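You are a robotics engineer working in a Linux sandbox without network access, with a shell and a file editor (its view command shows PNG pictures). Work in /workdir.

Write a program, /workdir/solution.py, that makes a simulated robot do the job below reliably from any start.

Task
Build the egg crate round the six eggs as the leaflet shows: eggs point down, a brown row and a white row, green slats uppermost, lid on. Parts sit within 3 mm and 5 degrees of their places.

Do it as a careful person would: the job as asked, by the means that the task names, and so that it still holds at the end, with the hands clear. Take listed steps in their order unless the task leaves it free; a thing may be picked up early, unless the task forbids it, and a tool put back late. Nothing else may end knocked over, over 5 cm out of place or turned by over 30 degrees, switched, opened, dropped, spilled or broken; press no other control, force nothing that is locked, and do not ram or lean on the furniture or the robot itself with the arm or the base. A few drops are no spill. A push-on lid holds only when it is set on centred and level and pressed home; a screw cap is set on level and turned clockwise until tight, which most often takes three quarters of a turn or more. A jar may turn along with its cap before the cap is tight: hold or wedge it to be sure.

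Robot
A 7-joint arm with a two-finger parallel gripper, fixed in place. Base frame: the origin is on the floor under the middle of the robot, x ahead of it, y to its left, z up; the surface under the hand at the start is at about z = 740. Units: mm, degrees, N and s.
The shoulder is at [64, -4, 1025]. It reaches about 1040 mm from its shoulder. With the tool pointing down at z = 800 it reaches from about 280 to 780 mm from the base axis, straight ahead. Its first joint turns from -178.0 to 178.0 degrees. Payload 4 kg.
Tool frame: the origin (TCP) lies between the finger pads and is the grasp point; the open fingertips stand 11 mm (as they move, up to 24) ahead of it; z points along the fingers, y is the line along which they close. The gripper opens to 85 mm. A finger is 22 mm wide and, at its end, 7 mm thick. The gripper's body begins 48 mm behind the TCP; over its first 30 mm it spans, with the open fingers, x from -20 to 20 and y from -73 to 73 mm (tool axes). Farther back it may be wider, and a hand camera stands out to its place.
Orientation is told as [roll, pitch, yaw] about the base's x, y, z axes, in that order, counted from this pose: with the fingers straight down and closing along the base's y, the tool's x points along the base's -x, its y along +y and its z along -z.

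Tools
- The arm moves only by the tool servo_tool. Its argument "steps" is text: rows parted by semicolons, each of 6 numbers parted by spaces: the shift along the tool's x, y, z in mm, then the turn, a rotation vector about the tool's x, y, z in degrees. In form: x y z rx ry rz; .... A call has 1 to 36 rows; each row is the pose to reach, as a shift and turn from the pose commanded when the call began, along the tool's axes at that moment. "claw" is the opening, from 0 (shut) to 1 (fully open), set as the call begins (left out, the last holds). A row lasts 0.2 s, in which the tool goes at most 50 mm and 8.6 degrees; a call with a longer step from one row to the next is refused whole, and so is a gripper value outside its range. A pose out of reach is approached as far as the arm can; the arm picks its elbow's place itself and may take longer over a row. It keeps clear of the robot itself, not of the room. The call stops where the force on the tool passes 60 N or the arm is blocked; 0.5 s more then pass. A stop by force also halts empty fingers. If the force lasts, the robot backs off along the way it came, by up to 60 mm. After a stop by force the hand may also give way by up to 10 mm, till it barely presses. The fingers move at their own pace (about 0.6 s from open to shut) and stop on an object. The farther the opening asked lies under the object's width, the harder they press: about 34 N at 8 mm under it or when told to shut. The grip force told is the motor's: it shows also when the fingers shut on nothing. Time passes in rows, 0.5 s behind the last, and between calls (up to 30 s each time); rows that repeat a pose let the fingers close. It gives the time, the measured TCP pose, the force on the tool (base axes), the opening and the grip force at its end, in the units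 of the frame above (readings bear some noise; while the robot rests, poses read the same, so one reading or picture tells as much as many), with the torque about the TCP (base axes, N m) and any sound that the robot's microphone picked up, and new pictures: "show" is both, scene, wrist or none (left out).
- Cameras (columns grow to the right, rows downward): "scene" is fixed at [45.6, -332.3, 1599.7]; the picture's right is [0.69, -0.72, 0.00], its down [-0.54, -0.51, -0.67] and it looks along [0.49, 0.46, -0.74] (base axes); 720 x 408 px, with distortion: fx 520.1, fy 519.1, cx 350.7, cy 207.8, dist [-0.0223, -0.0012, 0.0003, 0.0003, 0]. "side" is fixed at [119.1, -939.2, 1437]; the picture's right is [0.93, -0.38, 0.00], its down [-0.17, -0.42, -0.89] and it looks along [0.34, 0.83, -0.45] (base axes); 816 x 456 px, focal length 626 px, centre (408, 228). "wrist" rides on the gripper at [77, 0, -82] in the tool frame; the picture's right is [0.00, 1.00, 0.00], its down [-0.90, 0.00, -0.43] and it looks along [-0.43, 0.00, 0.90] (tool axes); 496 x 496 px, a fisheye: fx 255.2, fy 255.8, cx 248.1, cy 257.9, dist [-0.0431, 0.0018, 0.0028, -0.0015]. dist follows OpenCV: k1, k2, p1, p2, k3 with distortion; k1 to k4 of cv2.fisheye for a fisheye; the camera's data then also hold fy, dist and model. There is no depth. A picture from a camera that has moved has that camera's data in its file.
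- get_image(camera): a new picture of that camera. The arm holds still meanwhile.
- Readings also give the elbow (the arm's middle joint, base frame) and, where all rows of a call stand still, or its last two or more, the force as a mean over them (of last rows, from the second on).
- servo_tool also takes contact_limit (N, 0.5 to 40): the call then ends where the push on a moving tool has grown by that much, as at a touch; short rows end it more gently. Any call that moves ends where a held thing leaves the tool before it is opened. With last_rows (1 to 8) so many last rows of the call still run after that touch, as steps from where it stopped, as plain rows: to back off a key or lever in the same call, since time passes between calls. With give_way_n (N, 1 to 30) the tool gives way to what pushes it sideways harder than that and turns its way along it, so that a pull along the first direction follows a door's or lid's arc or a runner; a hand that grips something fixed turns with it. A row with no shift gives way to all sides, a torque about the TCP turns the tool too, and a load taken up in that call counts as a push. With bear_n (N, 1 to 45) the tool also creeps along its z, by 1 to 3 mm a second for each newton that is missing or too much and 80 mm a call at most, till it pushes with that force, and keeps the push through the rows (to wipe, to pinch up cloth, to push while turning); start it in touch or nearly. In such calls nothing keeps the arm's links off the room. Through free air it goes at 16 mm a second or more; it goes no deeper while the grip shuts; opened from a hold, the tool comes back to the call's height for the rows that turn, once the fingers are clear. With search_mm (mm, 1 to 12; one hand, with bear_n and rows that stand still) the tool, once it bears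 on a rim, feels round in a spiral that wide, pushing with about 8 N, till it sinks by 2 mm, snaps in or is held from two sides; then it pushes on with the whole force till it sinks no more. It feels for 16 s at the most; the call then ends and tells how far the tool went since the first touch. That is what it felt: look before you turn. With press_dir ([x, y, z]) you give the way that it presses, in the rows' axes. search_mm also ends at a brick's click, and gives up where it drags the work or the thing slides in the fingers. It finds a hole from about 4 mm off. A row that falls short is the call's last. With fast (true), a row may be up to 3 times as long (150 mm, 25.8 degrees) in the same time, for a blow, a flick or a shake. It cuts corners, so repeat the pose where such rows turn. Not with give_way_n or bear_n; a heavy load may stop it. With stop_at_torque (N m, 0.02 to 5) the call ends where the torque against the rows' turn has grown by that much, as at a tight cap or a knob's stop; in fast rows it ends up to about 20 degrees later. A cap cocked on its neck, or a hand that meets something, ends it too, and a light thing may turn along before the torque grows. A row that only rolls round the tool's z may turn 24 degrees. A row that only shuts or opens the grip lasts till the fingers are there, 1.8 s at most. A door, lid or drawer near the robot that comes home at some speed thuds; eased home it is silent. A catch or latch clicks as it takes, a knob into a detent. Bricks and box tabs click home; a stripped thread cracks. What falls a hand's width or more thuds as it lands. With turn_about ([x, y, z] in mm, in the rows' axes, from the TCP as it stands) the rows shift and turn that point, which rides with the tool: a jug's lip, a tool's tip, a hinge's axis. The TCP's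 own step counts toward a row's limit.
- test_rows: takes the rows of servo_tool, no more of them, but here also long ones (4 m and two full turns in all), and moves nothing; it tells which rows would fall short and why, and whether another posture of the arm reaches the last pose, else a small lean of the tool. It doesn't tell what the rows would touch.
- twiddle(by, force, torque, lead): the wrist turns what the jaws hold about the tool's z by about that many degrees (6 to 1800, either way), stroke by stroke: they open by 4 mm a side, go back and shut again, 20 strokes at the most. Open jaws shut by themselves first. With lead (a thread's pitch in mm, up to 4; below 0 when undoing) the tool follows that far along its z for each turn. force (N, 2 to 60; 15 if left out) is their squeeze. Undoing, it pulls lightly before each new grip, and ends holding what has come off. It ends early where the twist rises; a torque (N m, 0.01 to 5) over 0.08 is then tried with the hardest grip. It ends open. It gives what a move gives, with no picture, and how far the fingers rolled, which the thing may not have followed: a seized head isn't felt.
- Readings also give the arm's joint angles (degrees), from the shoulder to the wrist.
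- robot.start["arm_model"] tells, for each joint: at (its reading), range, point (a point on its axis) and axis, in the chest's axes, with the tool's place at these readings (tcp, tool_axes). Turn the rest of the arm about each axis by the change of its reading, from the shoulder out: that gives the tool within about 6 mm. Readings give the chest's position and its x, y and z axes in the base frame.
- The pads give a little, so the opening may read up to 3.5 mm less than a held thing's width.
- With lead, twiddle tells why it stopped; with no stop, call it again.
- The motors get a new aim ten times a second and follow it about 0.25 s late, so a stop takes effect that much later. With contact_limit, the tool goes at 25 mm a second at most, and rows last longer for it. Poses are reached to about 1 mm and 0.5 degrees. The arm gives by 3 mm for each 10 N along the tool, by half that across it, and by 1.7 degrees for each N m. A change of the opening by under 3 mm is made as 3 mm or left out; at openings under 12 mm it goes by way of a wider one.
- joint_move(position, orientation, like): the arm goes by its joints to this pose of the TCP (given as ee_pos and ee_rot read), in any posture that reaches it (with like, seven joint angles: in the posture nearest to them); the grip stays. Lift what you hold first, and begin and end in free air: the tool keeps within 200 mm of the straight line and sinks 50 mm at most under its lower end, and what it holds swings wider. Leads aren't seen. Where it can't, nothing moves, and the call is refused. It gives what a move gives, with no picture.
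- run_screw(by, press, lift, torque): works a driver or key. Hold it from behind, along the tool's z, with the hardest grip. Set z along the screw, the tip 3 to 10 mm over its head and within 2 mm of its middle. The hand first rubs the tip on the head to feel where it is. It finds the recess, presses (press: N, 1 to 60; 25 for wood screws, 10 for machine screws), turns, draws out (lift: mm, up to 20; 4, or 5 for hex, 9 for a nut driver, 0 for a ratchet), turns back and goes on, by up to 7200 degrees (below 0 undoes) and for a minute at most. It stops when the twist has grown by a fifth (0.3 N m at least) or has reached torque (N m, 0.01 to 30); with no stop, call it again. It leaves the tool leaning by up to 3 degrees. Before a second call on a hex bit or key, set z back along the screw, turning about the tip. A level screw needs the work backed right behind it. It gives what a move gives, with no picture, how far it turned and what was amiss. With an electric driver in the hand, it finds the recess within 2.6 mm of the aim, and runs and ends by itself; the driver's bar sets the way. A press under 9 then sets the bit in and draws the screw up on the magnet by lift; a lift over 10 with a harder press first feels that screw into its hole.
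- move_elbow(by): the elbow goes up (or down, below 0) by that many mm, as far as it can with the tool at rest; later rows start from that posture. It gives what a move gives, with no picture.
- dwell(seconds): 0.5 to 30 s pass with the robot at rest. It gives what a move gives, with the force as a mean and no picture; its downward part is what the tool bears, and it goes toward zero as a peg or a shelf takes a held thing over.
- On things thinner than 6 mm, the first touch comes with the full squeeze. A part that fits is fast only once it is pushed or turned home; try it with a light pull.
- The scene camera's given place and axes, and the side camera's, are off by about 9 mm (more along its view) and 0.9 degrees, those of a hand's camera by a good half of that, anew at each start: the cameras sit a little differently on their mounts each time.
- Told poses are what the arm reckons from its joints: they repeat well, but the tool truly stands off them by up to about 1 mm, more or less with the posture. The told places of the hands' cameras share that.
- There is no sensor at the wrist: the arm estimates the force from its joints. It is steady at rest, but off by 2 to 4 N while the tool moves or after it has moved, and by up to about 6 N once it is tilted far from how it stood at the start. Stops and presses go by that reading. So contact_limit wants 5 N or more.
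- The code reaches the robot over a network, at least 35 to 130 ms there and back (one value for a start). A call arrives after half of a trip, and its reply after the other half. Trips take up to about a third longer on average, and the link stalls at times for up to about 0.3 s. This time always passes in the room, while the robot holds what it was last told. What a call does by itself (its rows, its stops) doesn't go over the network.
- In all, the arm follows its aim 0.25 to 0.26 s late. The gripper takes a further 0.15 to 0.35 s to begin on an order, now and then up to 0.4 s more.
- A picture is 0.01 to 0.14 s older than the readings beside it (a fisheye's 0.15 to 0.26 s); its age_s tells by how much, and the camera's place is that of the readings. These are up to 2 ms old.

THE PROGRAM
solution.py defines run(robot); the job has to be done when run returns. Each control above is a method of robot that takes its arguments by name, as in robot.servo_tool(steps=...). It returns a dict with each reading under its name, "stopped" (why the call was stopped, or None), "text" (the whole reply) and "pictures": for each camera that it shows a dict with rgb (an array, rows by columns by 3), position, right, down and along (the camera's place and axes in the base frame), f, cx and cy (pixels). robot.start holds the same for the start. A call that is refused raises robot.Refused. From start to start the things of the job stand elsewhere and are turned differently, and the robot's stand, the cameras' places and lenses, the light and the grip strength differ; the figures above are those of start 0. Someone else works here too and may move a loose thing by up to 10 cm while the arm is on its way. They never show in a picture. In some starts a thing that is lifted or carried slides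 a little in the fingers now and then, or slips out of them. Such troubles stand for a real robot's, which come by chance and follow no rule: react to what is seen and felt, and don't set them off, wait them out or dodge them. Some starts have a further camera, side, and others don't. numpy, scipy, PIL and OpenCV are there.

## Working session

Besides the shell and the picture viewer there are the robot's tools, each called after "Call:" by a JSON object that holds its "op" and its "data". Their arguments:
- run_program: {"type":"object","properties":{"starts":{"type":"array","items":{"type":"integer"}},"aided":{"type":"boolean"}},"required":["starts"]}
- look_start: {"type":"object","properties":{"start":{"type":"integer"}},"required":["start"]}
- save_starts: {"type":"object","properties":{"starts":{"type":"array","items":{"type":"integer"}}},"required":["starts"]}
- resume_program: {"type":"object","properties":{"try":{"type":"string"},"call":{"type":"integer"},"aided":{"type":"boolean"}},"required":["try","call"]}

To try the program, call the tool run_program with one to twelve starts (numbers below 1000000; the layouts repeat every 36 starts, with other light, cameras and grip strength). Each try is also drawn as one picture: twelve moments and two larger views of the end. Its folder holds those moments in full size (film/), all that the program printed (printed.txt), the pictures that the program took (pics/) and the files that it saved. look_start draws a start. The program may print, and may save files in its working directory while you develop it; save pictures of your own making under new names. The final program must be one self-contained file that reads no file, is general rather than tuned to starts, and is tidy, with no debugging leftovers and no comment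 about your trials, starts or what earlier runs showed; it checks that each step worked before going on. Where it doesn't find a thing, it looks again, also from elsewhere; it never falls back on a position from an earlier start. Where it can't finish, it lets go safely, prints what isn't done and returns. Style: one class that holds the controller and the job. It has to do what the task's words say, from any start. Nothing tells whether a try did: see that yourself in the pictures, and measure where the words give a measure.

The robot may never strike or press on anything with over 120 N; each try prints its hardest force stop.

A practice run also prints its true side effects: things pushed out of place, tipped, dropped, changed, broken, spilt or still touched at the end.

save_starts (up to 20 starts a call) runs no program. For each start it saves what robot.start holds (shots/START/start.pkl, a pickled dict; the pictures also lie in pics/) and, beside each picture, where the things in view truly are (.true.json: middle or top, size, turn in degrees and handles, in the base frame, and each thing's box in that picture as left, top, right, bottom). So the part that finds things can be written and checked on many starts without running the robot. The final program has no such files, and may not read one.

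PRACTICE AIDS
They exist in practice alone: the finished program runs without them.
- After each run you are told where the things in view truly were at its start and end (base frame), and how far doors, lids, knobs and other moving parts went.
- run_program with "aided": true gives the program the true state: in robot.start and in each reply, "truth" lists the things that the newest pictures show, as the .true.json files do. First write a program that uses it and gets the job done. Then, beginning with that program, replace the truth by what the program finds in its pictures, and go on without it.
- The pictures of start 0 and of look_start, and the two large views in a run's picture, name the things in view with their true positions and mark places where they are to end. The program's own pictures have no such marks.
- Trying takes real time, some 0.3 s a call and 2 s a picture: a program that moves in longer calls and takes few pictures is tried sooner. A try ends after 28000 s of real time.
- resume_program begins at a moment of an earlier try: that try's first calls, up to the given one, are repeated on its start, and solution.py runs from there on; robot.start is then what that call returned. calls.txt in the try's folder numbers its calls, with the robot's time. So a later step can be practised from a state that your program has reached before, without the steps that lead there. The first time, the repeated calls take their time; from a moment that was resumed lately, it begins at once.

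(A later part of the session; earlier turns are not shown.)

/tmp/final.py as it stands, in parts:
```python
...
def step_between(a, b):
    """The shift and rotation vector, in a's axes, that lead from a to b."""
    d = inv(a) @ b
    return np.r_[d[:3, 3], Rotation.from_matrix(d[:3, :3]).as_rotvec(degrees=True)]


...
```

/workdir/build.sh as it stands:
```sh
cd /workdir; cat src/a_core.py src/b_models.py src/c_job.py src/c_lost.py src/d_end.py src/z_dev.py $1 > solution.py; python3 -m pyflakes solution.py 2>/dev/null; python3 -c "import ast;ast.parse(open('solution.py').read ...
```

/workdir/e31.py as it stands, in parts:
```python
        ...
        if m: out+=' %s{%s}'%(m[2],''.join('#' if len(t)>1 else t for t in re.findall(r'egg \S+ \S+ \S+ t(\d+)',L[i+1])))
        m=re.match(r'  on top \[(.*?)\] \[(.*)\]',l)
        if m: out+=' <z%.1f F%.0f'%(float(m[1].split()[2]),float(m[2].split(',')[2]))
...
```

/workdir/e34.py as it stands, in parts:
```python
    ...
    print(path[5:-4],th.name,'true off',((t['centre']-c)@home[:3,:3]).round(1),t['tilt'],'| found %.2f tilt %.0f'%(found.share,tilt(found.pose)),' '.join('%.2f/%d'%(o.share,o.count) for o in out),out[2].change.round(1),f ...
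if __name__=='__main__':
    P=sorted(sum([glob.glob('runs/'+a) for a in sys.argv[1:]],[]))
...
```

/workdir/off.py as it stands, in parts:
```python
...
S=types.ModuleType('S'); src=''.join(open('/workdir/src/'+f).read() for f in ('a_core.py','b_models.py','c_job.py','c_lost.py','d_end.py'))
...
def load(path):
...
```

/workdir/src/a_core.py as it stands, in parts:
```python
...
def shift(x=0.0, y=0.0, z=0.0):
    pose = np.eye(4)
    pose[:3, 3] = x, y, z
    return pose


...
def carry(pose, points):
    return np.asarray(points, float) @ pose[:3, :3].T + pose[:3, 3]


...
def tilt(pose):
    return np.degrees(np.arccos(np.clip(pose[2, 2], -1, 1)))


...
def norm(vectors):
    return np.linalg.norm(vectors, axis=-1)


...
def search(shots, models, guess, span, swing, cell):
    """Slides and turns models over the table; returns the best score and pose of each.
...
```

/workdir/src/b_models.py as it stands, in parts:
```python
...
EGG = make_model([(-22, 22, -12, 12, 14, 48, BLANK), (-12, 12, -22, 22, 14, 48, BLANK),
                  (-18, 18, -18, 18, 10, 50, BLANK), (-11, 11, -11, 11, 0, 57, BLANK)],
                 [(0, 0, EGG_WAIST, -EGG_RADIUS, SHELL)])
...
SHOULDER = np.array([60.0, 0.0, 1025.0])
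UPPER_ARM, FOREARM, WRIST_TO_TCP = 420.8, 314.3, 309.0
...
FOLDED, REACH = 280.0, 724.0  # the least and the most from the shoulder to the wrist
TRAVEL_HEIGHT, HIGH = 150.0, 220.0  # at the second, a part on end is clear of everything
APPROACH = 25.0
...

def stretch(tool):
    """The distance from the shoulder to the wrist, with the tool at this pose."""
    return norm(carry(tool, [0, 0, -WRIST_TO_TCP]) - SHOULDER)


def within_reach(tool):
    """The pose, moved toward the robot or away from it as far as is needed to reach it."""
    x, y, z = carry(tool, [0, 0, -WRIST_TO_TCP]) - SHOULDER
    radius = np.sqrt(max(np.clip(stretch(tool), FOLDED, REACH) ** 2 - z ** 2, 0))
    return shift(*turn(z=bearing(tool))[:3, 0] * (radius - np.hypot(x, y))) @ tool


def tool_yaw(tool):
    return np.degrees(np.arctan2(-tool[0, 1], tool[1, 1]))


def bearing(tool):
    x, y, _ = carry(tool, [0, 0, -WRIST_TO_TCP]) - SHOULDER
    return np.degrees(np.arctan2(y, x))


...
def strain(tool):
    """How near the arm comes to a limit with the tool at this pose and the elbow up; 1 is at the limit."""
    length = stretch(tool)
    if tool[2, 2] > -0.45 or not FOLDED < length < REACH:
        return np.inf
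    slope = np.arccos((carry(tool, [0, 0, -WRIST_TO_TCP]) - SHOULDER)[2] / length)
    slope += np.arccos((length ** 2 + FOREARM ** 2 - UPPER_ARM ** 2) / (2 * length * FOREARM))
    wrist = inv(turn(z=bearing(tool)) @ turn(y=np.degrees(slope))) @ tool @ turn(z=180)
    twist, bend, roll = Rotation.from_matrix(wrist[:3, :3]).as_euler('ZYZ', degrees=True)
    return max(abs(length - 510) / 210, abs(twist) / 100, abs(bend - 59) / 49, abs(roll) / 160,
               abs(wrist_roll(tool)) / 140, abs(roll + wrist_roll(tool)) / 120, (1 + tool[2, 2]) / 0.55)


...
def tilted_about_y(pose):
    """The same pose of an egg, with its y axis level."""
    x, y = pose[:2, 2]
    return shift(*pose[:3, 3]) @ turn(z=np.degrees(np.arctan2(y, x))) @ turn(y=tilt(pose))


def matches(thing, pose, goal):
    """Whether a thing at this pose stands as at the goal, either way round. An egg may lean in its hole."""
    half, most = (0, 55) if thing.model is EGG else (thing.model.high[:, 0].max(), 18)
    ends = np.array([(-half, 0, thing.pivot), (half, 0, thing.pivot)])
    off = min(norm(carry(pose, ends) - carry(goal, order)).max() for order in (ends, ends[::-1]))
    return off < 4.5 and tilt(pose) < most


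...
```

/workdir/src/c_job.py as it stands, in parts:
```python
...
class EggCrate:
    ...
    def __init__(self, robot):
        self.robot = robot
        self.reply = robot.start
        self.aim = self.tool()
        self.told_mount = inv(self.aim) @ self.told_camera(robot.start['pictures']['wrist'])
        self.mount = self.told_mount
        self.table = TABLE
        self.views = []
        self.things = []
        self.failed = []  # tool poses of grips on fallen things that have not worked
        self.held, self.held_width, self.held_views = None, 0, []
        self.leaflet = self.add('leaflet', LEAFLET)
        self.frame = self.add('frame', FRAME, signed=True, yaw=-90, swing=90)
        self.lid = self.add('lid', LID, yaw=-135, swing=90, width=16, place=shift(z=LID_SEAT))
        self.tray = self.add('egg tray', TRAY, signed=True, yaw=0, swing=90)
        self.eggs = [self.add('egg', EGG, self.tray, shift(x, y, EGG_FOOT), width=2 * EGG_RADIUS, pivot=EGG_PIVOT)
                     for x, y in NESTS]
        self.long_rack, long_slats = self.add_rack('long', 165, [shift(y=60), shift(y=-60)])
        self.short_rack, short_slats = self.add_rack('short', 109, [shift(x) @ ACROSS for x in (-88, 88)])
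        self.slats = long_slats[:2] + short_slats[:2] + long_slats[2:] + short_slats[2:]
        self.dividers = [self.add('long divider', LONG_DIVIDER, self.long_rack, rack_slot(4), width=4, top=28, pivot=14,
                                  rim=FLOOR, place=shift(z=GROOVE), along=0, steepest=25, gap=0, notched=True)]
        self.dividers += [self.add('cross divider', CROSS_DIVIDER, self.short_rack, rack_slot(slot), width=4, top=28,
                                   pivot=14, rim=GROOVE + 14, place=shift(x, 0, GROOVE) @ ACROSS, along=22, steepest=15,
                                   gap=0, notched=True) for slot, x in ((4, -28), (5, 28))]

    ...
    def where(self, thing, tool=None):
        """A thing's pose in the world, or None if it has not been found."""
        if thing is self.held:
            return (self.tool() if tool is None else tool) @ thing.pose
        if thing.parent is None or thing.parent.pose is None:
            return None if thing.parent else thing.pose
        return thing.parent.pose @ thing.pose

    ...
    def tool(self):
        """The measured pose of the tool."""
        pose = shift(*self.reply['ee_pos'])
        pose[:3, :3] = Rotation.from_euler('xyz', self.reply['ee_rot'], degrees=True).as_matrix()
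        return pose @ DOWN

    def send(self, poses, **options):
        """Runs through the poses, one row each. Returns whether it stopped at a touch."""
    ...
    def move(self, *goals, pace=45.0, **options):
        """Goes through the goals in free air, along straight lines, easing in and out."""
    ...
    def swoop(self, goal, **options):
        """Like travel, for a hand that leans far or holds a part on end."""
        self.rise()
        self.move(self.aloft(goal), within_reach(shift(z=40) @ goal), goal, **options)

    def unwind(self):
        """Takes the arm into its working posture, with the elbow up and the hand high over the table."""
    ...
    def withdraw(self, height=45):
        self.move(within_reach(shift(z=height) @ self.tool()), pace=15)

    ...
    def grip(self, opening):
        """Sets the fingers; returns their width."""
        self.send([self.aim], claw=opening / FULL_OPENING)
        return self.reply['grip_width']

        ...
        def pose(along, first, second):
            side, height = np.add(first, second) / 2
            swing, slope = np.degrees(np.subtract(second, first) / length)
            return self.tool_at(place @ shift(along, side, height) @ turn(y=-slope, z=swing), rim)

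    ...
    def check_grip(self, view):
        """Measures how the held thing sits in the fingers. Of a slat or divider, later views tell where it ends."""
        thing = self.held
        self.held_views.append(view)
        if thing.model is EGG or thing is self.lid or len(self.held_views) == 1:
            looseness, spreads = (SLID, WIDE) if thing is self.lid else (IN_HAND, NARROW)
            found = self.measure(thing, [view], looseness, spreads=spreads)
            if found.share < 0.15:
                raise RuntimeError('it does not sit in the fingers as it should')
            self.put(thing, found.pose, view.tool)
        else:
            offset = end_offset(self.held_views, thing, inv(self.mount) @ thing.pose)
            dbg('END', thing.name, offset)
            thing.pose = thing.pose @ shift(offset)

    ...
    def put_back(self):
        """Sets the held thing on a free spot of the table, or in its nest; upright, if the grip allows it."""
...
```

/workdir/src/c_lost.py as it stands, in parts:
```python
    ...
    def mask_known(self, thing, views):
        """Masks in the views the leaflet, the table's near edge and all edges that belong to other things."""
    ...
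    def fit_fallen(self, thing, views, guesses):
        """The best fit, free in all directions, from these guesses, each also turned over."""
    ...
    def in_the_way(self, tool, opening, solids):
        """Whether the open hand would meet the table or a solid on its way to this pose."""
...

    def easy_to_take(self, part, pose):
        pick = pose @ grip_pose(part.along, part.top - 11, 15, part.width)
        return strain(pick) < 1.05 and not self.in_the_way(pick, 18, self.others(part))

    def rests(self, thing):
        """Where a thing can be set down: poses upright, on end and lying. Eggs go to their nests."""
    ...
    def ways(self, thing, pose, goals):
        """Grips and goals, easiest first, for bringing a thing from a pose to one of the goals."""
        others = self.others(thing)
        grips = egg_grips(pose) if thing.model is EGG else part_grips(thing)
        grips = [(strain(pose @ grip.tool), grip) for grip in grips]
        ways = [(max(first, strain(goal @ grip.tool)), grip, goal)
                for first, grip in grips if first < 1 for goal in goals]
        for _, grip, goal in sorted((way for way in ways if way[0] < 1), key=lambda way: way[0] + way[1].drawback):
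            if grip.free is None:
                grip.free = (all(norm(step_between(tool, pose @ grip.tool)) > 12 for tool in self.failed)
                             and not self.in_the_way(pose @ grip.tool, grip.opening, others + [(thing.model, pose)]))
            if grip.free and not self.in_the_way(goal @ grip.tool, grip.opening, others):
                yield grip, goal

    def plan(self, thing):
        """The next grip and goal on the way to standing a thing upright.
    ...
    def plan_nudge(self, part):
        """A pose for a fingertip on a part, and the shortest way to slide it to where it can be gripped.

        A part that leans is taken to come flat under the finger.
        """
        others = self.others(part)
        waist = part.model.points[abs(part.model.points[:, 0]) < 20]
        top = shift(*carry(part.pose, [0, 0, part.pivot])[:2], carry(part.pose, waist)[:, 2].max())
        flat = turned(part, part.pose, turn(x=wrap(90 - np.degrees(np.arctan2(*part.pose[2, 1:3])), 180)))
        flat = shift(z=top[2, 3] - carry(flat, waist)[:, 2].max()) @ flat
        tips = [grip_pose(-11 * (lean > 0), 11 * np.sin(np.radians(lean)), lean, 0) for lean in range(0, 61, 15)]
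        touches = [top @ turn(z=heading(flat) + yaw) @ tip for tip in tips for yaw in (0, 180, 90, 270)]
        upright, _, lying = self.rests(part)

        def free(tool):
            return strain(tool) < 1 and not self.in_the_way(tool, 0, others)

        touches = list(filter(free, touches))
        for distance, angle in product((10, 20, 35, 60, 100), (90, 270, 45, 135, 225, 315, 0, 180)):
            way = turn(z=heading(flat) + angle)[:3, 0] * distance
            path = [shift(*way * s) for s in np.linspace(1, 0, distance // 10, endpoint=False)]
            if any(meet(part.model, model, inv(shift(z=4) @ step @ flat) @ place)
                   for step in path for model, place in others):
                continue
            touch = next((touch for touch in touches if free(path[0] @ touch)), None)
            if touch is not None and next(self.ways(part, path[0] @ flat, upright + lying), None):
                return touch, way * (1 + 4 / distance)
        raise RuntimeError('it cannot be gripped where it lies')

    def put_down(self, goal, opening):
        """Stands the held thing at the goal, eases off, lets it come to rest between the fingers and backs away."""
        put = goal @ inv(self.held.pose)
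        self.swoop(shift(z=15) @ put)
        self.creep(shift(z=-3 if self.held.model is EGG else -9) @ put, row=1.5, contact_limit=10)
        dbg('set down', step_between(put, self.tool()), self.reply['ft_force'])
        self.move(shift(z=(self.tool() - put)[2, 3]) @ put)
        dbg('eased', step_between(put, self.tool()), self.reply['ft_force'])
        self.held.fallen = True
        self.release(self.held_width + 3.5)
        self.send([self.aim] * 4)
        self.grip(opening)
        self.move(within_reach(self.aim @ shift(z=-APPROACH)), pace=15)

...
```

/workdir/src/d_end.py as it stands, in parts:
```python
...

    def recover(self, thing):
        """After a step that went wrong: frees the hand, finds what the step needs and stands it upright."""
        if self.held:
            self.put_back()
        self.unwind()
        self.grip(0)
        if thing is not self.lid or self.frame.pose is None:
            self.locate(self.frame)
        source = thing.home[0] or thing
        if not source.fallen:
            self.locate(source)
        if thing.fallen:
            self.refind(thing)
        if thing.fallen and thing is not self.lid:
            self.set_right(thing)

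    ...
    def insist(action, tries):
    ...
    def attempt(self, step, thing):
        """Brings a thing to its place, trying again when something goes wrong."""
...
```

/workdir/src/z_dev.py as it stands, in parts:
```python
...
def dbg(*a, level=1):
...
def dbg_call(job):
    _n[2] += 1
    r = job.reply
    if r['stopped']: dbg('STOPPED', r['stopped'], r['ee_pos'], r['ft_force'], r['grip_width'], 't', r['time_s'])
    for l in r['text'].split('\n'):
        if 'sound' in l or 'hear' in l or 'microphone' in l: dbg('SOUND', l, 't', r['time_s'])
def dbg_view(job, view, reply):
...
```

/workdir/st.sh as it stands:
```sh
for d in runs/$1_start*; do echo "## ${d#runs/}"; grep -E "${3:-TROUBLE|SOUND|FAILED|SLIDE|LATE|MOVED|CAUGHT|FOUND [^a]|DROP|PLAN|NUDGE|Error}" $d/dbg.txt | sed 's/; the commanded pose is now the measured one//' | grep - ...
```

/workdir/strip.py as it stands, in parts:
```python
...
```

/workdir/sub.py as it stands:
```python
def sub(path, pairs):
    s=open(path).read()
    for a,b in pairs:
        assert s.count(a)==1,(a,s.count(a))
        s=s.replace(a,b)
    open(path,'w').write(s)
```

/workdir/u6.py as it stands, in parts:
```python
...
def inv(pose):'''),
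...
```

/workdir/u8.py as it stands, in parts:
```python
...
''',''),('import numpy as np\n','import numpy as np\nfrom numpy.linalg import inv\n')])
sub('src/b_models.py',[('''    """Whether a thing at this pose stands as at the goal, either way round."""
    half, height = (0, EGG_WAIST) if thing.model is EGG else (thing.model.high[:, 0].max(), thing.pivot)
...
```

View /workdir/v/m.png

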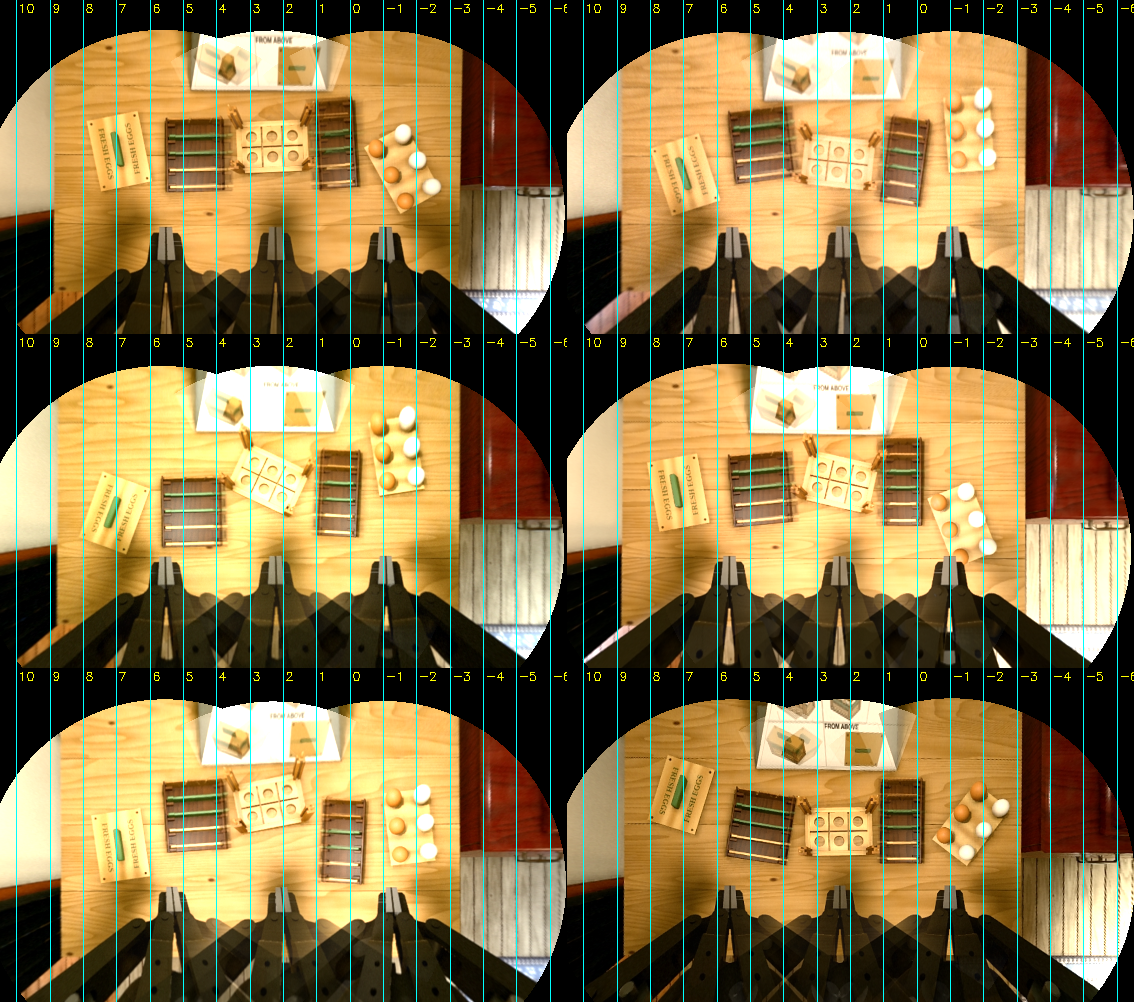

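```bash
cd /workdir && grep -vE "^move" runs/039_start145/dbg.txt | awk '/===== short green/{n++} n==2' | sed -n '1,/TROUBLE/p' | cut -c1-170 | head -40; grep -vE "^move" runs/039_start145/dbg.txt | awk '/===== short green/{n++} n==1' | grep "   IN" | tail -1 | cut -c1-700
```

```text
===== short green slat 714.9
GRIP short green slat (15, 0, 0)
  fit 170 view 105 short rack [-1.33 -0.87 -0.3  -0.05 -0.   -0.24] share 0.60/219
  fit 171 view 105 short green slat [ 0.1   0.57  0.   -0.    0.   -0.02] share 0.84/100
gripped short green slat 6.0 36.7 [ 0.06  0.03 -0.66 -0.24 -0.1   0.13]
  TRUTH short slat off [ 0.55 -0.02  0.39] tilt 0 w 6.0 t 726.8
  fit 172 view 106 short green slat [ 0.28  0.4   0.01  0.01  0.   -0.15] share 0.77/62
  TRUTH short slat off [-0.48 -0.78  0.86] tilt 1 w 6.0 t 732.2
  fit 173 view 107 frame [-0.46  0.26  0.12  0.01 -0.   -0.47] share 0.52/230
  fit 174 view 107 frame [ 0.02 -0.72  0.1   0.    0.01  0.  ] share 0.57/236
END short green slat 0.1
FELT short green slat -0.76 [-1.9, -0.3, 2.5]
  TRUTH short slat off [-0.79 -0.55  0.12] tilt 0 w 6.0 t 738.5
  fit 175 view 108 frame [-0.36 -0.71  0.09 -0.    0.    0.01] share 0.54/203
  fit 176 view 108 frame [ 1.63 -0.47 -0.11  0.   -0.   -0.02] share 0.57/224
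END short green slat -0.1
STOPPED stopped in row 10: the force on the tool changed by as much as was asked; the commanded pose now lies on the row's line, as far along as the tool got [596.7, 157.
down [-2.91  0.65 17.92 -0.09  0.1   0.2 ] [0.0, 1.2, -0.1]
CAUGHT short green slat 17.92
STOPPED stopped in row 6: the force on the tool changed by as much as was asked; the commanded pose now lies on the row's line, as far along as the tool got [594.0, 157.8
down [-0.07  0.36 13.81 -0.09  0.   -0.2 ] [-0.1, -1.1, 0.1]
CAUGHT short green slat 13.81
STOPPED stopped in row 5: the force on the tool changed by as much as was asked; the commanded pose now lies on the row's line, as far along as the tool got [594.0, 158.1
down [-0.1   0.12 13.92  0.01  0.1  -0.12] [-0.5, -0.9, 0.6]
CAUGHT short green slat 13.92
TROUBLE short green slat it does not go down 780.1 [594.3, 158.2, 839.0]
   IN long slat -0.3 60.4 34.0 t0; short slat -88.3 -0.3 34.0 t0; long slat -0.1 -59.6 34.0 t0; short slat 87.9 1.0 34.0 t0; long slat -1.4 61.2 64.0 t0; short slat -88.3 -0.3 64.0 t0; long slat -0.1 -59.6 64.0 t0; long divider 0.2 1.0 21.0 t0; cross divider -28.1 1.4 21.0 t0; cross divider 27.4 1.4 21.0 t0; brown egg 0.9 -28.2 36.0 t9; brown egg 55.1 -26.3 36.0 t10; brown egg -56.6 -27.5 36.0 t0; white egg -56.7 28.0 36.0 t0
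```

```bash
cd /workdir && python3 - <<'E'
from sub import sub
sub('src/b_models.py',[("""TRAVEL_HEIGHT, HIGH =""","""RIGHTMOST, LEFTMOST = -280.0, 835.0  # between these the wrist is over the table, clear of what stands beside it
TRAVEL_HEIGHT, HIGH ="""),
('''def stretch(tool):
    """The distance from the shoulder to the wrist, with the tool at this pose."""
    return norm(carry(tool, [0, 0, -WRIST_TO_TCP]) - SHOULDER)
''','''def to_wrist(tool):
    """The way from the shoulder to the wrist, with the tool at this pose."""
    return carry(tool, [0, 0, -WRIST_TO_TCP]) - SHOULDER


def stretch(tool):
    return norm(to_wrist(tool))
'''),
("    x, y, z = carry(tool, [0, 0, -WRIST_TO_TCP]) - SHOULDER\n","    x, y, z = to_wrist(tool)\n"),
("    x, y, _ = carry(tool, [0, 0, -WRIST_TO_TCP]) - SHOULDER\n","    x, y, _ = to_wrist(tool)\n"),
("""    length = stretch(tool)
    if tool[2, 2] > -0.45 or not FOLDED < length < REACH:
        return np.inf
    slope = np.arccos((carry(tool, [0, 0, -WRIST_TO_TCP]) - SHOULDER)[2] / length)
""","""    _, side, height = to_wrist(tool)
    length = stretch(tool)
    if tool[2, 2] > -0.45 or not FOLDED < length < REACH or not RIGHTMOST < side < LEFTMOST:
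        return np.inf
    slope = np.arccos(height / length)
""")])
sub('src/z_dev.py',[("""        if 'sound' in l""","""        if 'leant' in l or 'press of' in l and l != _n[3:4] and [l] != _n[3:4]: dbg('LEANT', l, r['ee_pos'], 't', r['time_s'])
        if 'press of' in l: _n[3:4] = [l]
        if 'sound' in l""")])
E
sed -i 's/TROUBLE|SOUND/TROUBLE|LEANT|SOUND/' st.sh
cat > e37.py <<'E'
from off import *
import off, re
from multiprocessing import Pool
def job(a):
    path,line=a
    try: j,th,views,tr=load(path)
    except Exception as e: return
    if th.model is not EGG: return
    if not hasattr(th,'colour'): return
    j.mask_known(th,views)
    m=re.search(r'\[(.*?)\]',line); c=np.array(m[1].split(),float)
    f=j.fit_fallen(th,views,[shift(*c)@shift(z=-28)])
    if f.share<0.5 or matches(th,f.pose,j.tray.pose@th.home[1]) or matches(th,f.pose,j.frame.pose@th.place): return
    th.parent=None; th.pose=tilted_about_y(f.pose); out=''
    for lim in (-900,-280):
        S.RIGHTMOST=lim
        w=j.plan(th)
        d = lambda p: '(y%.0f t%.0f s%.2f w%.0f)' % (tool_yaw(p), np.degrees(np.arccos(-p[2, 2])), strain(p), to_wrist(p)[1])
        out+=' | none' if w is None else ' | %s>%s up%.0f'%(d(th.pose@w[0].tool),d(w[1]@w[0].tool),w[1][2,2])
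    print(path[5:-4].replace('_start','/'),c,'t%.0f'%tilt(f.pose),out,flush=True)
if __name__=='__main__':
    P=[]
    for f in sorted(glob.glob('runs/0[23]*/dbg.txt')):
        L=[l for l in open(f) if re.match(r'FOUND \w+ egg drop',l)]
        seen=[]
        for l in L:
            c=np.array(re.search(r'\[(.*?)\]',l)[1].split(),float)
            if any(norm(c-s)<15 for s in seen): continue
            seen.append(c); P.append((os.path.dirname(f)+'/'+l.split()[3]+'.pkl',l))
    print(len(P))
    with Pool(2) as p: p.map(job,P[-60:],1)
E
timeout 560 python3 e37.py
```

```text
39
026/37/drop9 [611.  24. 778.] t22  | (y177 t0 s0.21 w23)>(y108 t22 s0.49 w-240) up1 | (y177 t0 s0.21 w23)>(y108 t22 s0.49 w-240) up1
026/37/drop12 [665. -28. 790.] t6  | (y137 t10 s0.31 w10)>(y-176 t16 s0.38 w-211) up1 | (y137 t10 s0.31 w10)>(y-176 t16 s0.38 w-211) up1
026/39/drop10 [718. -95. 775.] t85  | (y87 t40 s0.81 w116)>(y70 t46 s0.58 w-290) up1 | (y-93 t40 s0.81 w116)>(y130 t46 s0.65 w118) up1
026/39/drop9 [598. 146. 765.] t134  | (y-129 t20 s0.72 w58)>(y80 t25 s0.57 w-209) up0 | (y-129 t20 s0.72 w58)>(y80 t25 s0.57 w-209) up0
026/39/drop13 [ 728. -170.  776.] t85  | (y-97 t30 s0.86 w-6)>(y100 t57 s0.82 w103) up1 | (y-97 t30 s0.86 w-6)>(y100 t57 s0.82 w103) up1
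026/39/drop12 [717. 160. 763.] t101  | (y-116 t0 s0.80 w160)>(y-141 t11 s0.84 w-228) up0 | (y-116 t0 s0.80 w160)>(y-141 t11 s0.84 w-228) up0
027/41/drop67 [605.  15. 782.] t27  | (y-166 t0 s0.21 w16)>(y102 t27 s0.37 w-251) up1 | (y-166 t0 s0.21 w16)>(y102 t27 s0.37 w-251) up1
027/41/drop69 [555. 117. 779.] t62  | (y-94 t20 s0.69 w6)>(y81 t43 s0.49 w-344) up1 | (y-94 t20 s0.68 w4)>(y-99 t43 s0.52 w64) up1
027/41/drop70 [ 431. -144.  780.] t167  | (y-178 t40 s0.57 w-136)>(y-139 t39 s0.81 w-317) up0 | (y-163 t30 s0.24 w-97)>(y74 t47 s0.99 w80) up0
027/41/drop73 [ 512. -147.  787.] t3  | (y158 t10 s0.13 w-168)>(y134 t13 s0.16 w-221) up1 | (y158 t10 s0.13 w-168)>(y134 t13 s0.16 w-221) up1
027/41/drop74 [530. -95. 777.] t104  | (y71 t50 s0.92 w141)>(y44 t54 s0.75 w-343) up1 | (y71 t50 s0.92 w141)>(y-76 t54 s0.83 w90) up1
027/41/drop76 [605.  54. 777.] t28  | (y173 t10 s0.46 w48)>(y-149 t19 s0.49 w-266) up1 | (y173 t10 s0.46 w48)>(y-149 t19 s0.49 w-266) up1
027/43/drop20 [687. -68. 776.] t57  | (y97 t20 s0.75 w-181)>(y92 t37 s0.75 w131) up1 | (y97 t20 s0.75 w-181)>(y92 t37 s0.75 w131) up1
027/43/drop22 [541. -46. 787.] t9  | (y145 t10 s0.19 w-79)>(y-163 t18 s0.21 w-9) up1 | (y145 t10 s0.19 w-79)>(y-163 t18 s0.21 w-9) up1
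027/43/drop30 [608. -67. 776.] t85  | (y94 t40 s0.55 w-277)>(y92 t45 s0.85 w161) up1 | (y94 t40 s0.55 w-277)>(y92 t45 s0.85 w161) up1
027/43/drop25 [563.  33. 771.] t110  | (y94 t40 s0.48 w-174)>(y-134 t21 s0.49 w33) up0 | (y94 t40 s0.48 w-174)>(y-134 t21 s0.49 w33) up0
027/48/drop8 [ 546. -116.  775.] t84  | (y84 t40 s0.87 w93)>(y88 t44 s0.52 w-339) up1 | (y84 t40 s0.87 w93)>(y-92 t44 s0.54 w109) up1
027/48/drop7 [550. -68. 762.] t62  | (y-125 t0 s0.45 w-68)>(y115 t28 s0.60 w39) up0 | (y-125 t0 s0.45 w-68)>(y115 t28 s0.60 w39) up0
027/48/drop11 [776.  57. 762.] t80  | (y128 t30 s0.63 w186)>(y-91 t50 s0.66 w52) up1 | (y128 t30 s0.63 w186)>(y-91 t50 s0.66 w52) up1
027/48/drop13 [ 599. -177.  779.] t73  | (y-140 t30 s0.76 w-70)>(y-121 t43 s0.87 w-380) up1 | (y-140 t30 s0.76 w-70)>(y59 t43 s0.87 w-7) up1
039/144/drop1 [581. -92. 781.] t102  | (y-157 t10 s0.36 w-69)>(y-151 t2 s0.35 w-186) up0 | (y-157 t10 s0.36 w-69)>(y-151 t2 s0.35 w-186) up0
```

```bash
cd /workdir && python3 - <<'E'
from sub import sub
sub('src/c_job.py',[("""        thing = self.held
        upright, _, lying = self.rests(thing)
        goals = [min(goals, key=lambda goal: strain(goal @ inv(thing.pose))) for goals in (upright, upright + lying)]
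        stands = strain(goals[0] @ inv(thing.pose)) < 1
        self.put_down(goals[0] if stands else goals[1], self.held_width + 10)
        if stands:
""","""        thing, grip, opening = self.held, inv(self.held.pose), self.held_width + 10
        upright, _, lying = self.rests(thing)
        others = self.others(thing)
        goals = sorted(upright + lying, key=lambda goal: strain(goal @ grip))
        usable = (goal for goal in sorted(goals, key=lambda goal: tilt(goal) > 45)
                  if self.usable(goal @ grip, opening, others))
        goal = next(usable, goals[0])
        self.put_down(goal, opening)
        if tilt(goal) < 45:
"""),
("# tool poses of grips on fallen things that have not worked","# tool poses for gripping or setting down that have not worked")])
sub('src/c_lost.py',[("""    def easy_to_take(self, part, pose):
""","""    def usable(self, tool, opening, solids):
        \"\"\"Whether the open hand can come to this pose, and has not failed there before.\"\"\"
        return (strain(tool) < 1 and all(norm(step_between(other, tool)) > 12 for other in self.failed)
                and not self.in_the_way(tool, opening, solids))

    def easy_to_take(self, part, pose):
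"""),
("""                grip.free = (all(norm(step_between(tool, pose @ grip.tool)) > 12 for tool in self.failed)
                             and not self.in_the_way(pose @ grip.tool, grip.opening, others + [(thing.model, pose)]))
            if grip.free and not self.in_the_way(goal @ grip.tool, grip.opening, others):
""","""                grip.free = self.usable(pose @ grip.tool, grip.opening, others + [(thing.model, pose)])
            if grip.free and self.usable(goal @ grip.tool, grip.opening, others):
"""),
("""        upright, _, lying = self.rests(part)

        def free(tool):
            return strain(tool) < 1 and not self.in_the_way(tool, 0, others)

        touches = list(filter(free, touches))
""","""        touches = [touch for touch in touches if self.usable(touch, 0, others)]
        upright, _, lying = self.rests(part)
"""),
("if free(path[0] @ touch)), None)","if self.usable(path[0] @ touch, 0, others)), None)"),
("""        self.swoop(shift(z=15) @ put)
""","""        self.failed.append(put)
        self.swoop(shift(z=15) @ put)
        self.failed.pop()
""")])
sub('src/d_end.py',[("""        try:
            if self.held:
                self.withdraw()
                self.put_back()
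            self.withdraw(120)
        except""","""        try:
            self.insist(self.clear_hand, 3)
        except"""),
("""    def recover(self, thing):
        \"\"\"After a step that went wrong: frees the hand, finds what the step needs and stands it upright.\"\"\"
        if self.held:
            self.put_back()
        self.unwind()
""","""    def clear_hand(self):
        if self.held:
            self.put_back()
        self.unwind()

    def recover(self, thing):
        \"\"\"After a step that went wrong: frees the hand, finds what the step needs and stands it upright.\"\"\"
        self.clear_hand()
""")])
E
python3 strip.py /tmp/final.py; sh build.sh; cat x9.py
```

```text
UNUSED __init__
1823 lines

class Dropper(EggCrate):
    armed=False
    def sight(self, place, height):
        t=self.held
        if not hasattr(t,'dropped'):
            t.dropped=True
            self.armed=self.rng.random()<(0.35 if t.model is EGG else 0.6 if t.notched else 0.45)
        try: return super().sight(place,height)
        finally: self.armed=False
    def send(self, poses, **options):
        if self.armed and self.held and len(poses)>8:
            self.armed=False
            xy=np.array([p[:2,3] for p in poses]); d=norm(xy-xy[0]); u=self.rng.random()**1.7
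            k=max(1,int(np.searchsorted(d,max(u*d[-1],3))))
            super().send(poses[:k])
            t=self.held; t.pose,t.fallen,self.held=self.where(t),True,None
            dbg('DROP',t.name,'u %.2f'%u,t.pose[:3,3].round(),self.reply['time_s'])
            super().send([self.aim]*2,claw=(t.width+5)/85)
            raise RuntimeError('dropped')
        return super().send(poses,**options)
    def attempt(self,step,thing):
        try: super().attempt(step,thing); dbg('OK',thing.name,self.reply['time_s'])
        except RuntimeError as e:
            dbg('FAILED',e); self.held=None; thing.parent=thing.pose=None; self.grip(50); self.withdraw()
            self.eggs[:]=[e for e in self.eggs if e is not thing]

def run(robot):
    j=Dropper(robot); j.rng=np.random.default_rng(int(abs(robot.start['ee_pos'][0])*10)+SEED)
    try: j.build()
    except Exception as e:
        import traceback; dbg('FAILED',traceback.format_exc())
SEED=1
```

```bash
cd /workdir && cat > x15.py <<'E'


class EggDropper(EggCrate):
    def check_grip(self, view):
        t = self.held
        if not hasattr(t, 'dropped'):
            t.dropped = True
            a = self.rng.uniform(0, 6.28); r = self.rng.uniform(8, 26)
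            self.move(shift(r * np.cos(a), r * np.sin(a), -self.rng.uniform(10, 40)) @ self.aim)
            t.pose, t.fallen, self.held = self.where(t), True, None
            dbg('DROP', t.name, t.pose[:3, 3].round(), self.reply['time_s'])
            self.send([self.aim] * 2, claw=(t.width + 5) / 85)
            raise RuntimeError('dropped')
        return super().check_grip(view)

    def build(self):
        self.insist(self.survey, 3)
        for thing in list(self.eggs):
            try:
                self.attempt(self.set_egg, thing); dbg('OK', thing.name, self.reply['time_s'])
            except RuntimeError as e:
                dbg('FAILED', e); self.held = None; thing.parent = thing.pose = None; self.grip(50); self.withdraw()
                self.eggs[:] = [e for e in self.eggs if e is not thing]


def run(robot):
    j = EggDropper(robot); j.rng = np.random.default_rng(int(abs(robot.start['ee_pos'][0]) * 10) + 3)
    try: j.build()
    except Exception as e:
        import traceback; dbg('FAILED', traceback.format_exc())
E
sh build.sh x15.py
```

```text
(no output)
```

Call:
{"op": "run_program", "data": {"starts": [144,131,114,110], "aided": true}}

```text
start 144: the program ran to its end; ended at 2760 s after 1634 calls; force stops 0; side effects: none; picture: runs/040_start144/film.png
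truly, at the start (base frame, mm): egg crate frame middle [651.0, 237.0, 786.0], turned -87.0 degrees; long slat middle [541.0, 463.0, 763.0], turned -88.0 degrees; short slat middle [548.0, 37.0, 763.0], turned -86.0 degrees; long slat middle [585.0, 464.0, 763.0], turned -88.0 degrees; short slat middle [592.0, 41.0, 763.0], turned -86.0 degrees; long slat middle [629.0, 465.0, 763.0], turned -88.0 degrees; short slat middle [636.0, 44.0, 763.0], turned -86.0 degrees; long slat middle [673.0, 466.0, 763.0], turned -88.0 degrees; short slat middle [680.0, 47.0, 763.0], turned -86.0 degrees; long divider middle [717.0, 467.0, 762.0], turned -88.0 degrees; cross divider middle [724.0, 50.0, 762.0], turned -86.0 degrees; cross divider middle [768.0, 53.0, 762.0], turned -86.0 degrees; brown egg middle [502.0, -155.0, 776.0], turned -61.0 degrees; brown egg middle [568.0, -117.0, 776.0], turned -61.0 degrees; brown egg middle [635.0, -80.0, 776.0], turned -61.0 degrees; white egg middle [540.0, -221.0, 776.0], turned -61.0 degrees
truly, at the end (base frame, mm): egg crate frame middle [651.0, 237.0, 786.0], turned -87.0 degrees; long slat middle [541.0, 463.0, 763.0], turned -88.0 degrees; short slat middle [551.0, 44.0, 763.0], turned -83.0 degrees; long slat middle [585.0, 464.0, 763.0], turned -88.0 degrees; short slat middle [594.0, 49.0, 763.0], turned -83.0 degrees; long slat middle [629.0, 465.0, 763.0], turned -88.0 degrees; short slat middle [638.0, 54.0, 763.0], turned -83.0 degrees; long slat middle [673.0, 466.0, 763.0], turned -88.0 degrees; short slat middle [682.0, 58.0, 763.0], turned -83.0 degrees; long divider middle [717.0, 467.0, 762.0], turned -88.0 degrees; cross divider middle [725.0, 63.0, 762.0], turned -83.0 degrees; cross divider middle [769.0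, 68.0, 762.0], turned -83.0 degrees; brown egg middle [620.0, 291.0, 775.0], turned -162.0 degrees; brown egg middle [892.0, -43.0, 761.0], turned -179.0 degrees; brown egg middle [626.0, 179.0, 776.0], turned -144.0 degrees; white egg middle [558.0, -160.0, 775.0], turned -60.0 degrees
The brown egg: dropped.
The brown egg: dropped.
The brown egg: it does not stay upright.
The brown egg: it does not stay upright.
The brown egg: it does not stay upright.
The brown egg: it does not stay upright.
The brown egg: it does not stay upright.
The brown egg: it does not stay upright.
The brown egg: it does not stay upright.
The brown egg: dropped.
Trying again, since the arm stopped in row 18: the held thing left the tool; the commanded pose is now the measured one.
Trying again, since it has slipped out of the fingers.
The white egg: dropped.
The white egg: it does not stay upright.
The white egg: it does not stay upright.
The white egg: it does not stay upright.
The white egg: it does not stay upright.
The white egg: it does not stay upright.
The white egg: it does not stay upright.
The white egg: it does not stay upright.
The white egg: it is not in its nest.
The white egg: dropped.
The white egg: it is not in its nest.
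The white egg: dropped.

start 131: the program ran to its end; ended at 1100 s after 601 calls; force stops 0; side effects: none; picture: runs/040_start131/film.png
truly, at the start (base frame, mm): egg crate frame middle [615.0, 228.0, 786.0], turned -95.0 degrees; long slat middle [543.0, 477.0, 763.0], turned -88.0 degrees; short slat middle [535.0, 42.0, 763.0], turned -89.0 degrees; long slat middle [587.0, 478.0, 763.0], turned -88.0 degrees; short slat middle [579.0, 43.0, 763.0], turned -89.0 degrees; long slat middle [631.0, 479.0, 763.0], turned -88.0 degrees; short slat middle [623.0, 44.0, 763.0], turned -89.0 degrees; long slat middle [675.0, 481.0, 763.0], turned -88.0 degrees; short slat middle [667.0, 45.0, 763.0], turned -89.0 degrees; long divider middle [719.0, 482.0, 762.0], turned -88.0 degrees; cross divider middle [711.0, 46.0, 762.0], turned -89.0 degrees; cross divider middle [755.0, 46.0, 762.0], turned -89.0 degrees; brown egg middle [541.0, -176.0, 776.0], turned -54.0 degrees; brown egg middle [603.0, -131.0, 776.0], turned -54.0 degrees; brown egg middle [664.0, -86.0, 776.0], turned -54.0 degrees; white egg middle [586.0, -237.0, 776.0], turned -54.0 degrees
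truly, at the end (base frame, mm): egg crate frame middle [615.0, 228.0, 786.0], turned -95.0 degrees; long slat middle [543.0, 477.0, 763.0], turned -88.0 degrees; short slat middle [534.0, 47.0, 763.0], turned -89.0 degrees; long slat middle [587.0, 478.0, 763.0], turned -88.0 degrees; short slat middle [579.0, 42.0, 763.0], turned -89.0 degrees; long slat middle [631.0, 479.0, 763.0], turned -88.0 degrees; short slat middle [623.0, 43.0, 763.0], turned -89.0 degrees; long slat middle [675.0, 481.0, 763.0], turned -88.0 degrees; short slat middle [666.0, 44.0, 763.0], turned -89.0 degrees; long divider middle [719.0, 482.0, 762.0], turned -88.0 degrees; cross divider middle [710.0, 46.0, 762.0], turned -89.0 degrees; cross divider middle [754.0, 48.0, 762.0], turned -89.0 degrees; brown egg middle [591.0, 286.0, 776.0], turned -38.0 degrees; brown egg middle [582.0, 175.0, 775.0], turned 10.0 degrees; brown egg middle [587.0, 231.0, 775.0], turned -50.0 degrees; white egg middle [647.0, 282.0, 776.0], turned -33.0 degrees
The brown egg: dropped.
The brown egg: dropped.
The brown egg: dropped.
The white egg: dropped.
The white egg: dropped.
The white egg: dropped.

start 114: the program ran to its end; ended at 1907 s after 1069 calls; force stops 2, the hardest at 60 N; side effects: none; picture: runs/040_start114/film.png
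truly, at the start (base frame, mm): egg crate frame middle [665.0, 231.0, 786.0], turned -99.0 degrees; long slat middle [434.0, 455.0, 763.0], turned -85.0 degrees; short slat middle [500.0, 22.0, 763.0], turned -86.0 degrees; long slat middle [478.0, 459.0, 763.0], turned -85.0 degrees; short slat middle [544.0, 26.0, 763.0], turned -86.0 degrees; long slat middle [521.0, 463.0, 763.0], turned -85.0 degrees; short slat middle [588.0, 29.0, 763.0], turned -86.0 degrees; long slat middle [565.0, 466.0, 763.0], turned -85.0 degrees; short slat middle [632.0, 32.0, 763.0], turned -86.0 degrees; long divider middle [609.0, 470.0, 762.0], turned -85.0 degrees; cross divider middle [676.0, 36.0, 762.0], turned -86.0 degrees; cross divider middle [720.0, 39.0, 762.0], turned -86.0 degrees; brown egg middle [555.0, -137.0, 776.0], turned -81.0 degrees; brown egg middle [630.0, -125.0, 776.0], turned -81.0 degrees; brown egg middle [705.0, -112.0, 776.0], turned -81.0 degrees; white egg middle [567.0, -212.0, 776.0], turned -81.0 degrees
truly, at the end (base frame, mm): egg crate frame middle [665.0, 232.0, 786.0], turned -99.0 degrees; long slat middle [434.0, 455.0, 763.0], turned -85.0 degrees; short slat middle [500.0, 22.0, 763.0], turned -85.0 degrees; long slat middle [478.0, 459.0, 763.0], turned -85.0 degrees; short slat middle [544.0, 26.0, 763.0], turned -85.0 degrees; long slat middle [521.0, 463.0, 763.0], turned -85.0 degrees; short slat middle [588.0, 29.0, 763.0], turned -85.0 degrees; long slat middle [565.0, 466.0, 763.0], turned -85.0 degrees; short slat middle [632.0, 33.0, 763.0], turned -85.0 degrees; long divider middle [609.0, 470.0, 762.0], turned -85.0 degrees; cross divider middle [676.0, 36.0, 762.0], turned -85.0 degrees; cross divider middle [720.0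, 40.0, 762.0], turned -85.0 degrees; brown egg middle [637.0, 236.0, 775.0], turned -140.0 degrees; brown egg middle [628.0, 181.0, 775.0], turned -174.0 degrees; brown egg middle [647.0, 291.0, 775.0], turned -23.0 degrees; white egg middle [702.0, 282.0, 776.0], turned -66.0 degrees
The brown egg: dropped.
The brown egg: dropped.
The brown egg: dropped.
solution.py:1929: RuntimeWarning: invalid value encountered in arccos
  d = lambda p: '(yaw %.0f tilt %.0f cam %.1f strain %.2f)' % (tool_yaw(p), np.degrees(np.arccos(-p[2, 2])), p[2, 0], strain(p))
The white egg: dropped.
The white egg: it has slipped out of the fingers.
The white egg: dropped.
The white egg: dropped.
The white egg: it does not stay upright.
The white egg: it does not stay upright.
The white egg: the arm stopped in row 8: the force on the tool passed its limit at 60 N (the readings are from after the stop); the commanded pose is now the measured one.
The white egg: it does not stay upright.
The white egg: it does not stay upright.
The white egg: it does not stay upright.
The white egg: the arm stopped in row 4: the force on the tool passed its limit at 60 N (the readings are from after the stop); the commanded pose is now the measured one.

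start 110: the program ran to its end; ended at 2312 s after 1369 calls; force stops 0; side effects: none; picture: runs/040_start110/film.png
truly, at the start (base frame, mm): egg crate frame middle [652.0, 232.0, 786.0], turned -98.0 degrees; long slat middle [519.0, 455.0, 763.0], turned -85.0 degrees; short slat middle [540.0, 45.0, 763.0], turned -90.0 degrees; long slat middle [563.0, 459.0, 763.0], turned -85.0 degrees; short slat middle [584.0, 45.0, 763.0], turned -90.0 degrees; long slat middle [606.0, 463.0, 763.0], turned -85.0 degrees; short slat middle [628.0, 45.0, 763.0], turned -90.0 degrees; long slat middle [650.0, 467.0, 763.0], turned -85.0 degrees; short slat middle [672.0, 45.0, 763.0], turned -90.0 degrees; long divider middle [694.0, 471.0, 762.0], turned -85.0 degrees; cross divider middle [716.0, 45.0, 762.0], turned -90.0 degrees; cross divider middle [760.0, 45.0, 762.0], turned -90.0 degrees; brown egg middle [675.0, -69.0, 776.0], turned -108.0 degrees; brown egg middle [748.0, -92.0, 776.0], turned -108.0 degrees; brown egg middle [820.0, -115.0, 776.0], turned -108.0 degrees; white egg middle [652.0, -141.0, 776.0], turned -108.0 degrees
truly, at the end (base frame, mm): egg crate frame middle [652.0, 233.0, 786.0], turned -97.0 degrees; long slat middle [519.0, 455.0, 763.0], turned -85.0 degrees; short slat middle [540.0, 45.0, 763.0], turned -90.0 degrees; long slat middle [563.0, 459.0, 763.0], turned -85.0 degrees; short slat middle [584.0, 45.0, 763.0], turned -90.0 degrees; long slat middle [606.0, 463.0, 763.0], turned -85.0 degrees; short slat middle [628.0, 45.0, 763.0], turned -90.0 degrees; long slat middle [650.0, 467.0, 763.0], turned -85.0 degrees; short slat middle [672.0, 45.0, 763.0], turned -90.0 degrees; long divider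 middle [694.0, 471.0, 762.0], turned -85.0 degrees; cross divider middle [716.0, 45.0, 762.0], turned -90.0 degrees; cross divider middle [760.0, 45.0, 762.0], turned -90.0 degrees; brown egg middle [624.0, 236.0, 775.0], turned 158.0 degrees; brown egg middle [632.0, 292.0, 775.0], turned 8.0 degrees; brown egg middle [617.0, 181.0, 775.0], turned 158.0 degrees; white egg middle [743.0, -238.0, 776.0], turned -136.0 degrees
The brown egg: dropped.
The brown egg: dropped.
The brown egg: dropped.
The white egg: dropped.
The white egg: it does not stay upright.
The white egg: it does not stay upright.
The white egg: it does not stay upright.
The white egg: it does not stay upright.
The white egg: it does not stay upright.
The white egg: it does not stay upright.
The white egg: it does not stay upright.
The white egg: dropped.
The white egg: dropped.
The white egg: it does not stay upright.
The white egg: it does not stay upright.
The white egg: it does not stay upright.
The white egg: it does not stay upright.
The white egg: it is out of reach.
The white egg: it is out of reach.
The white egg: it is out of reach.
```

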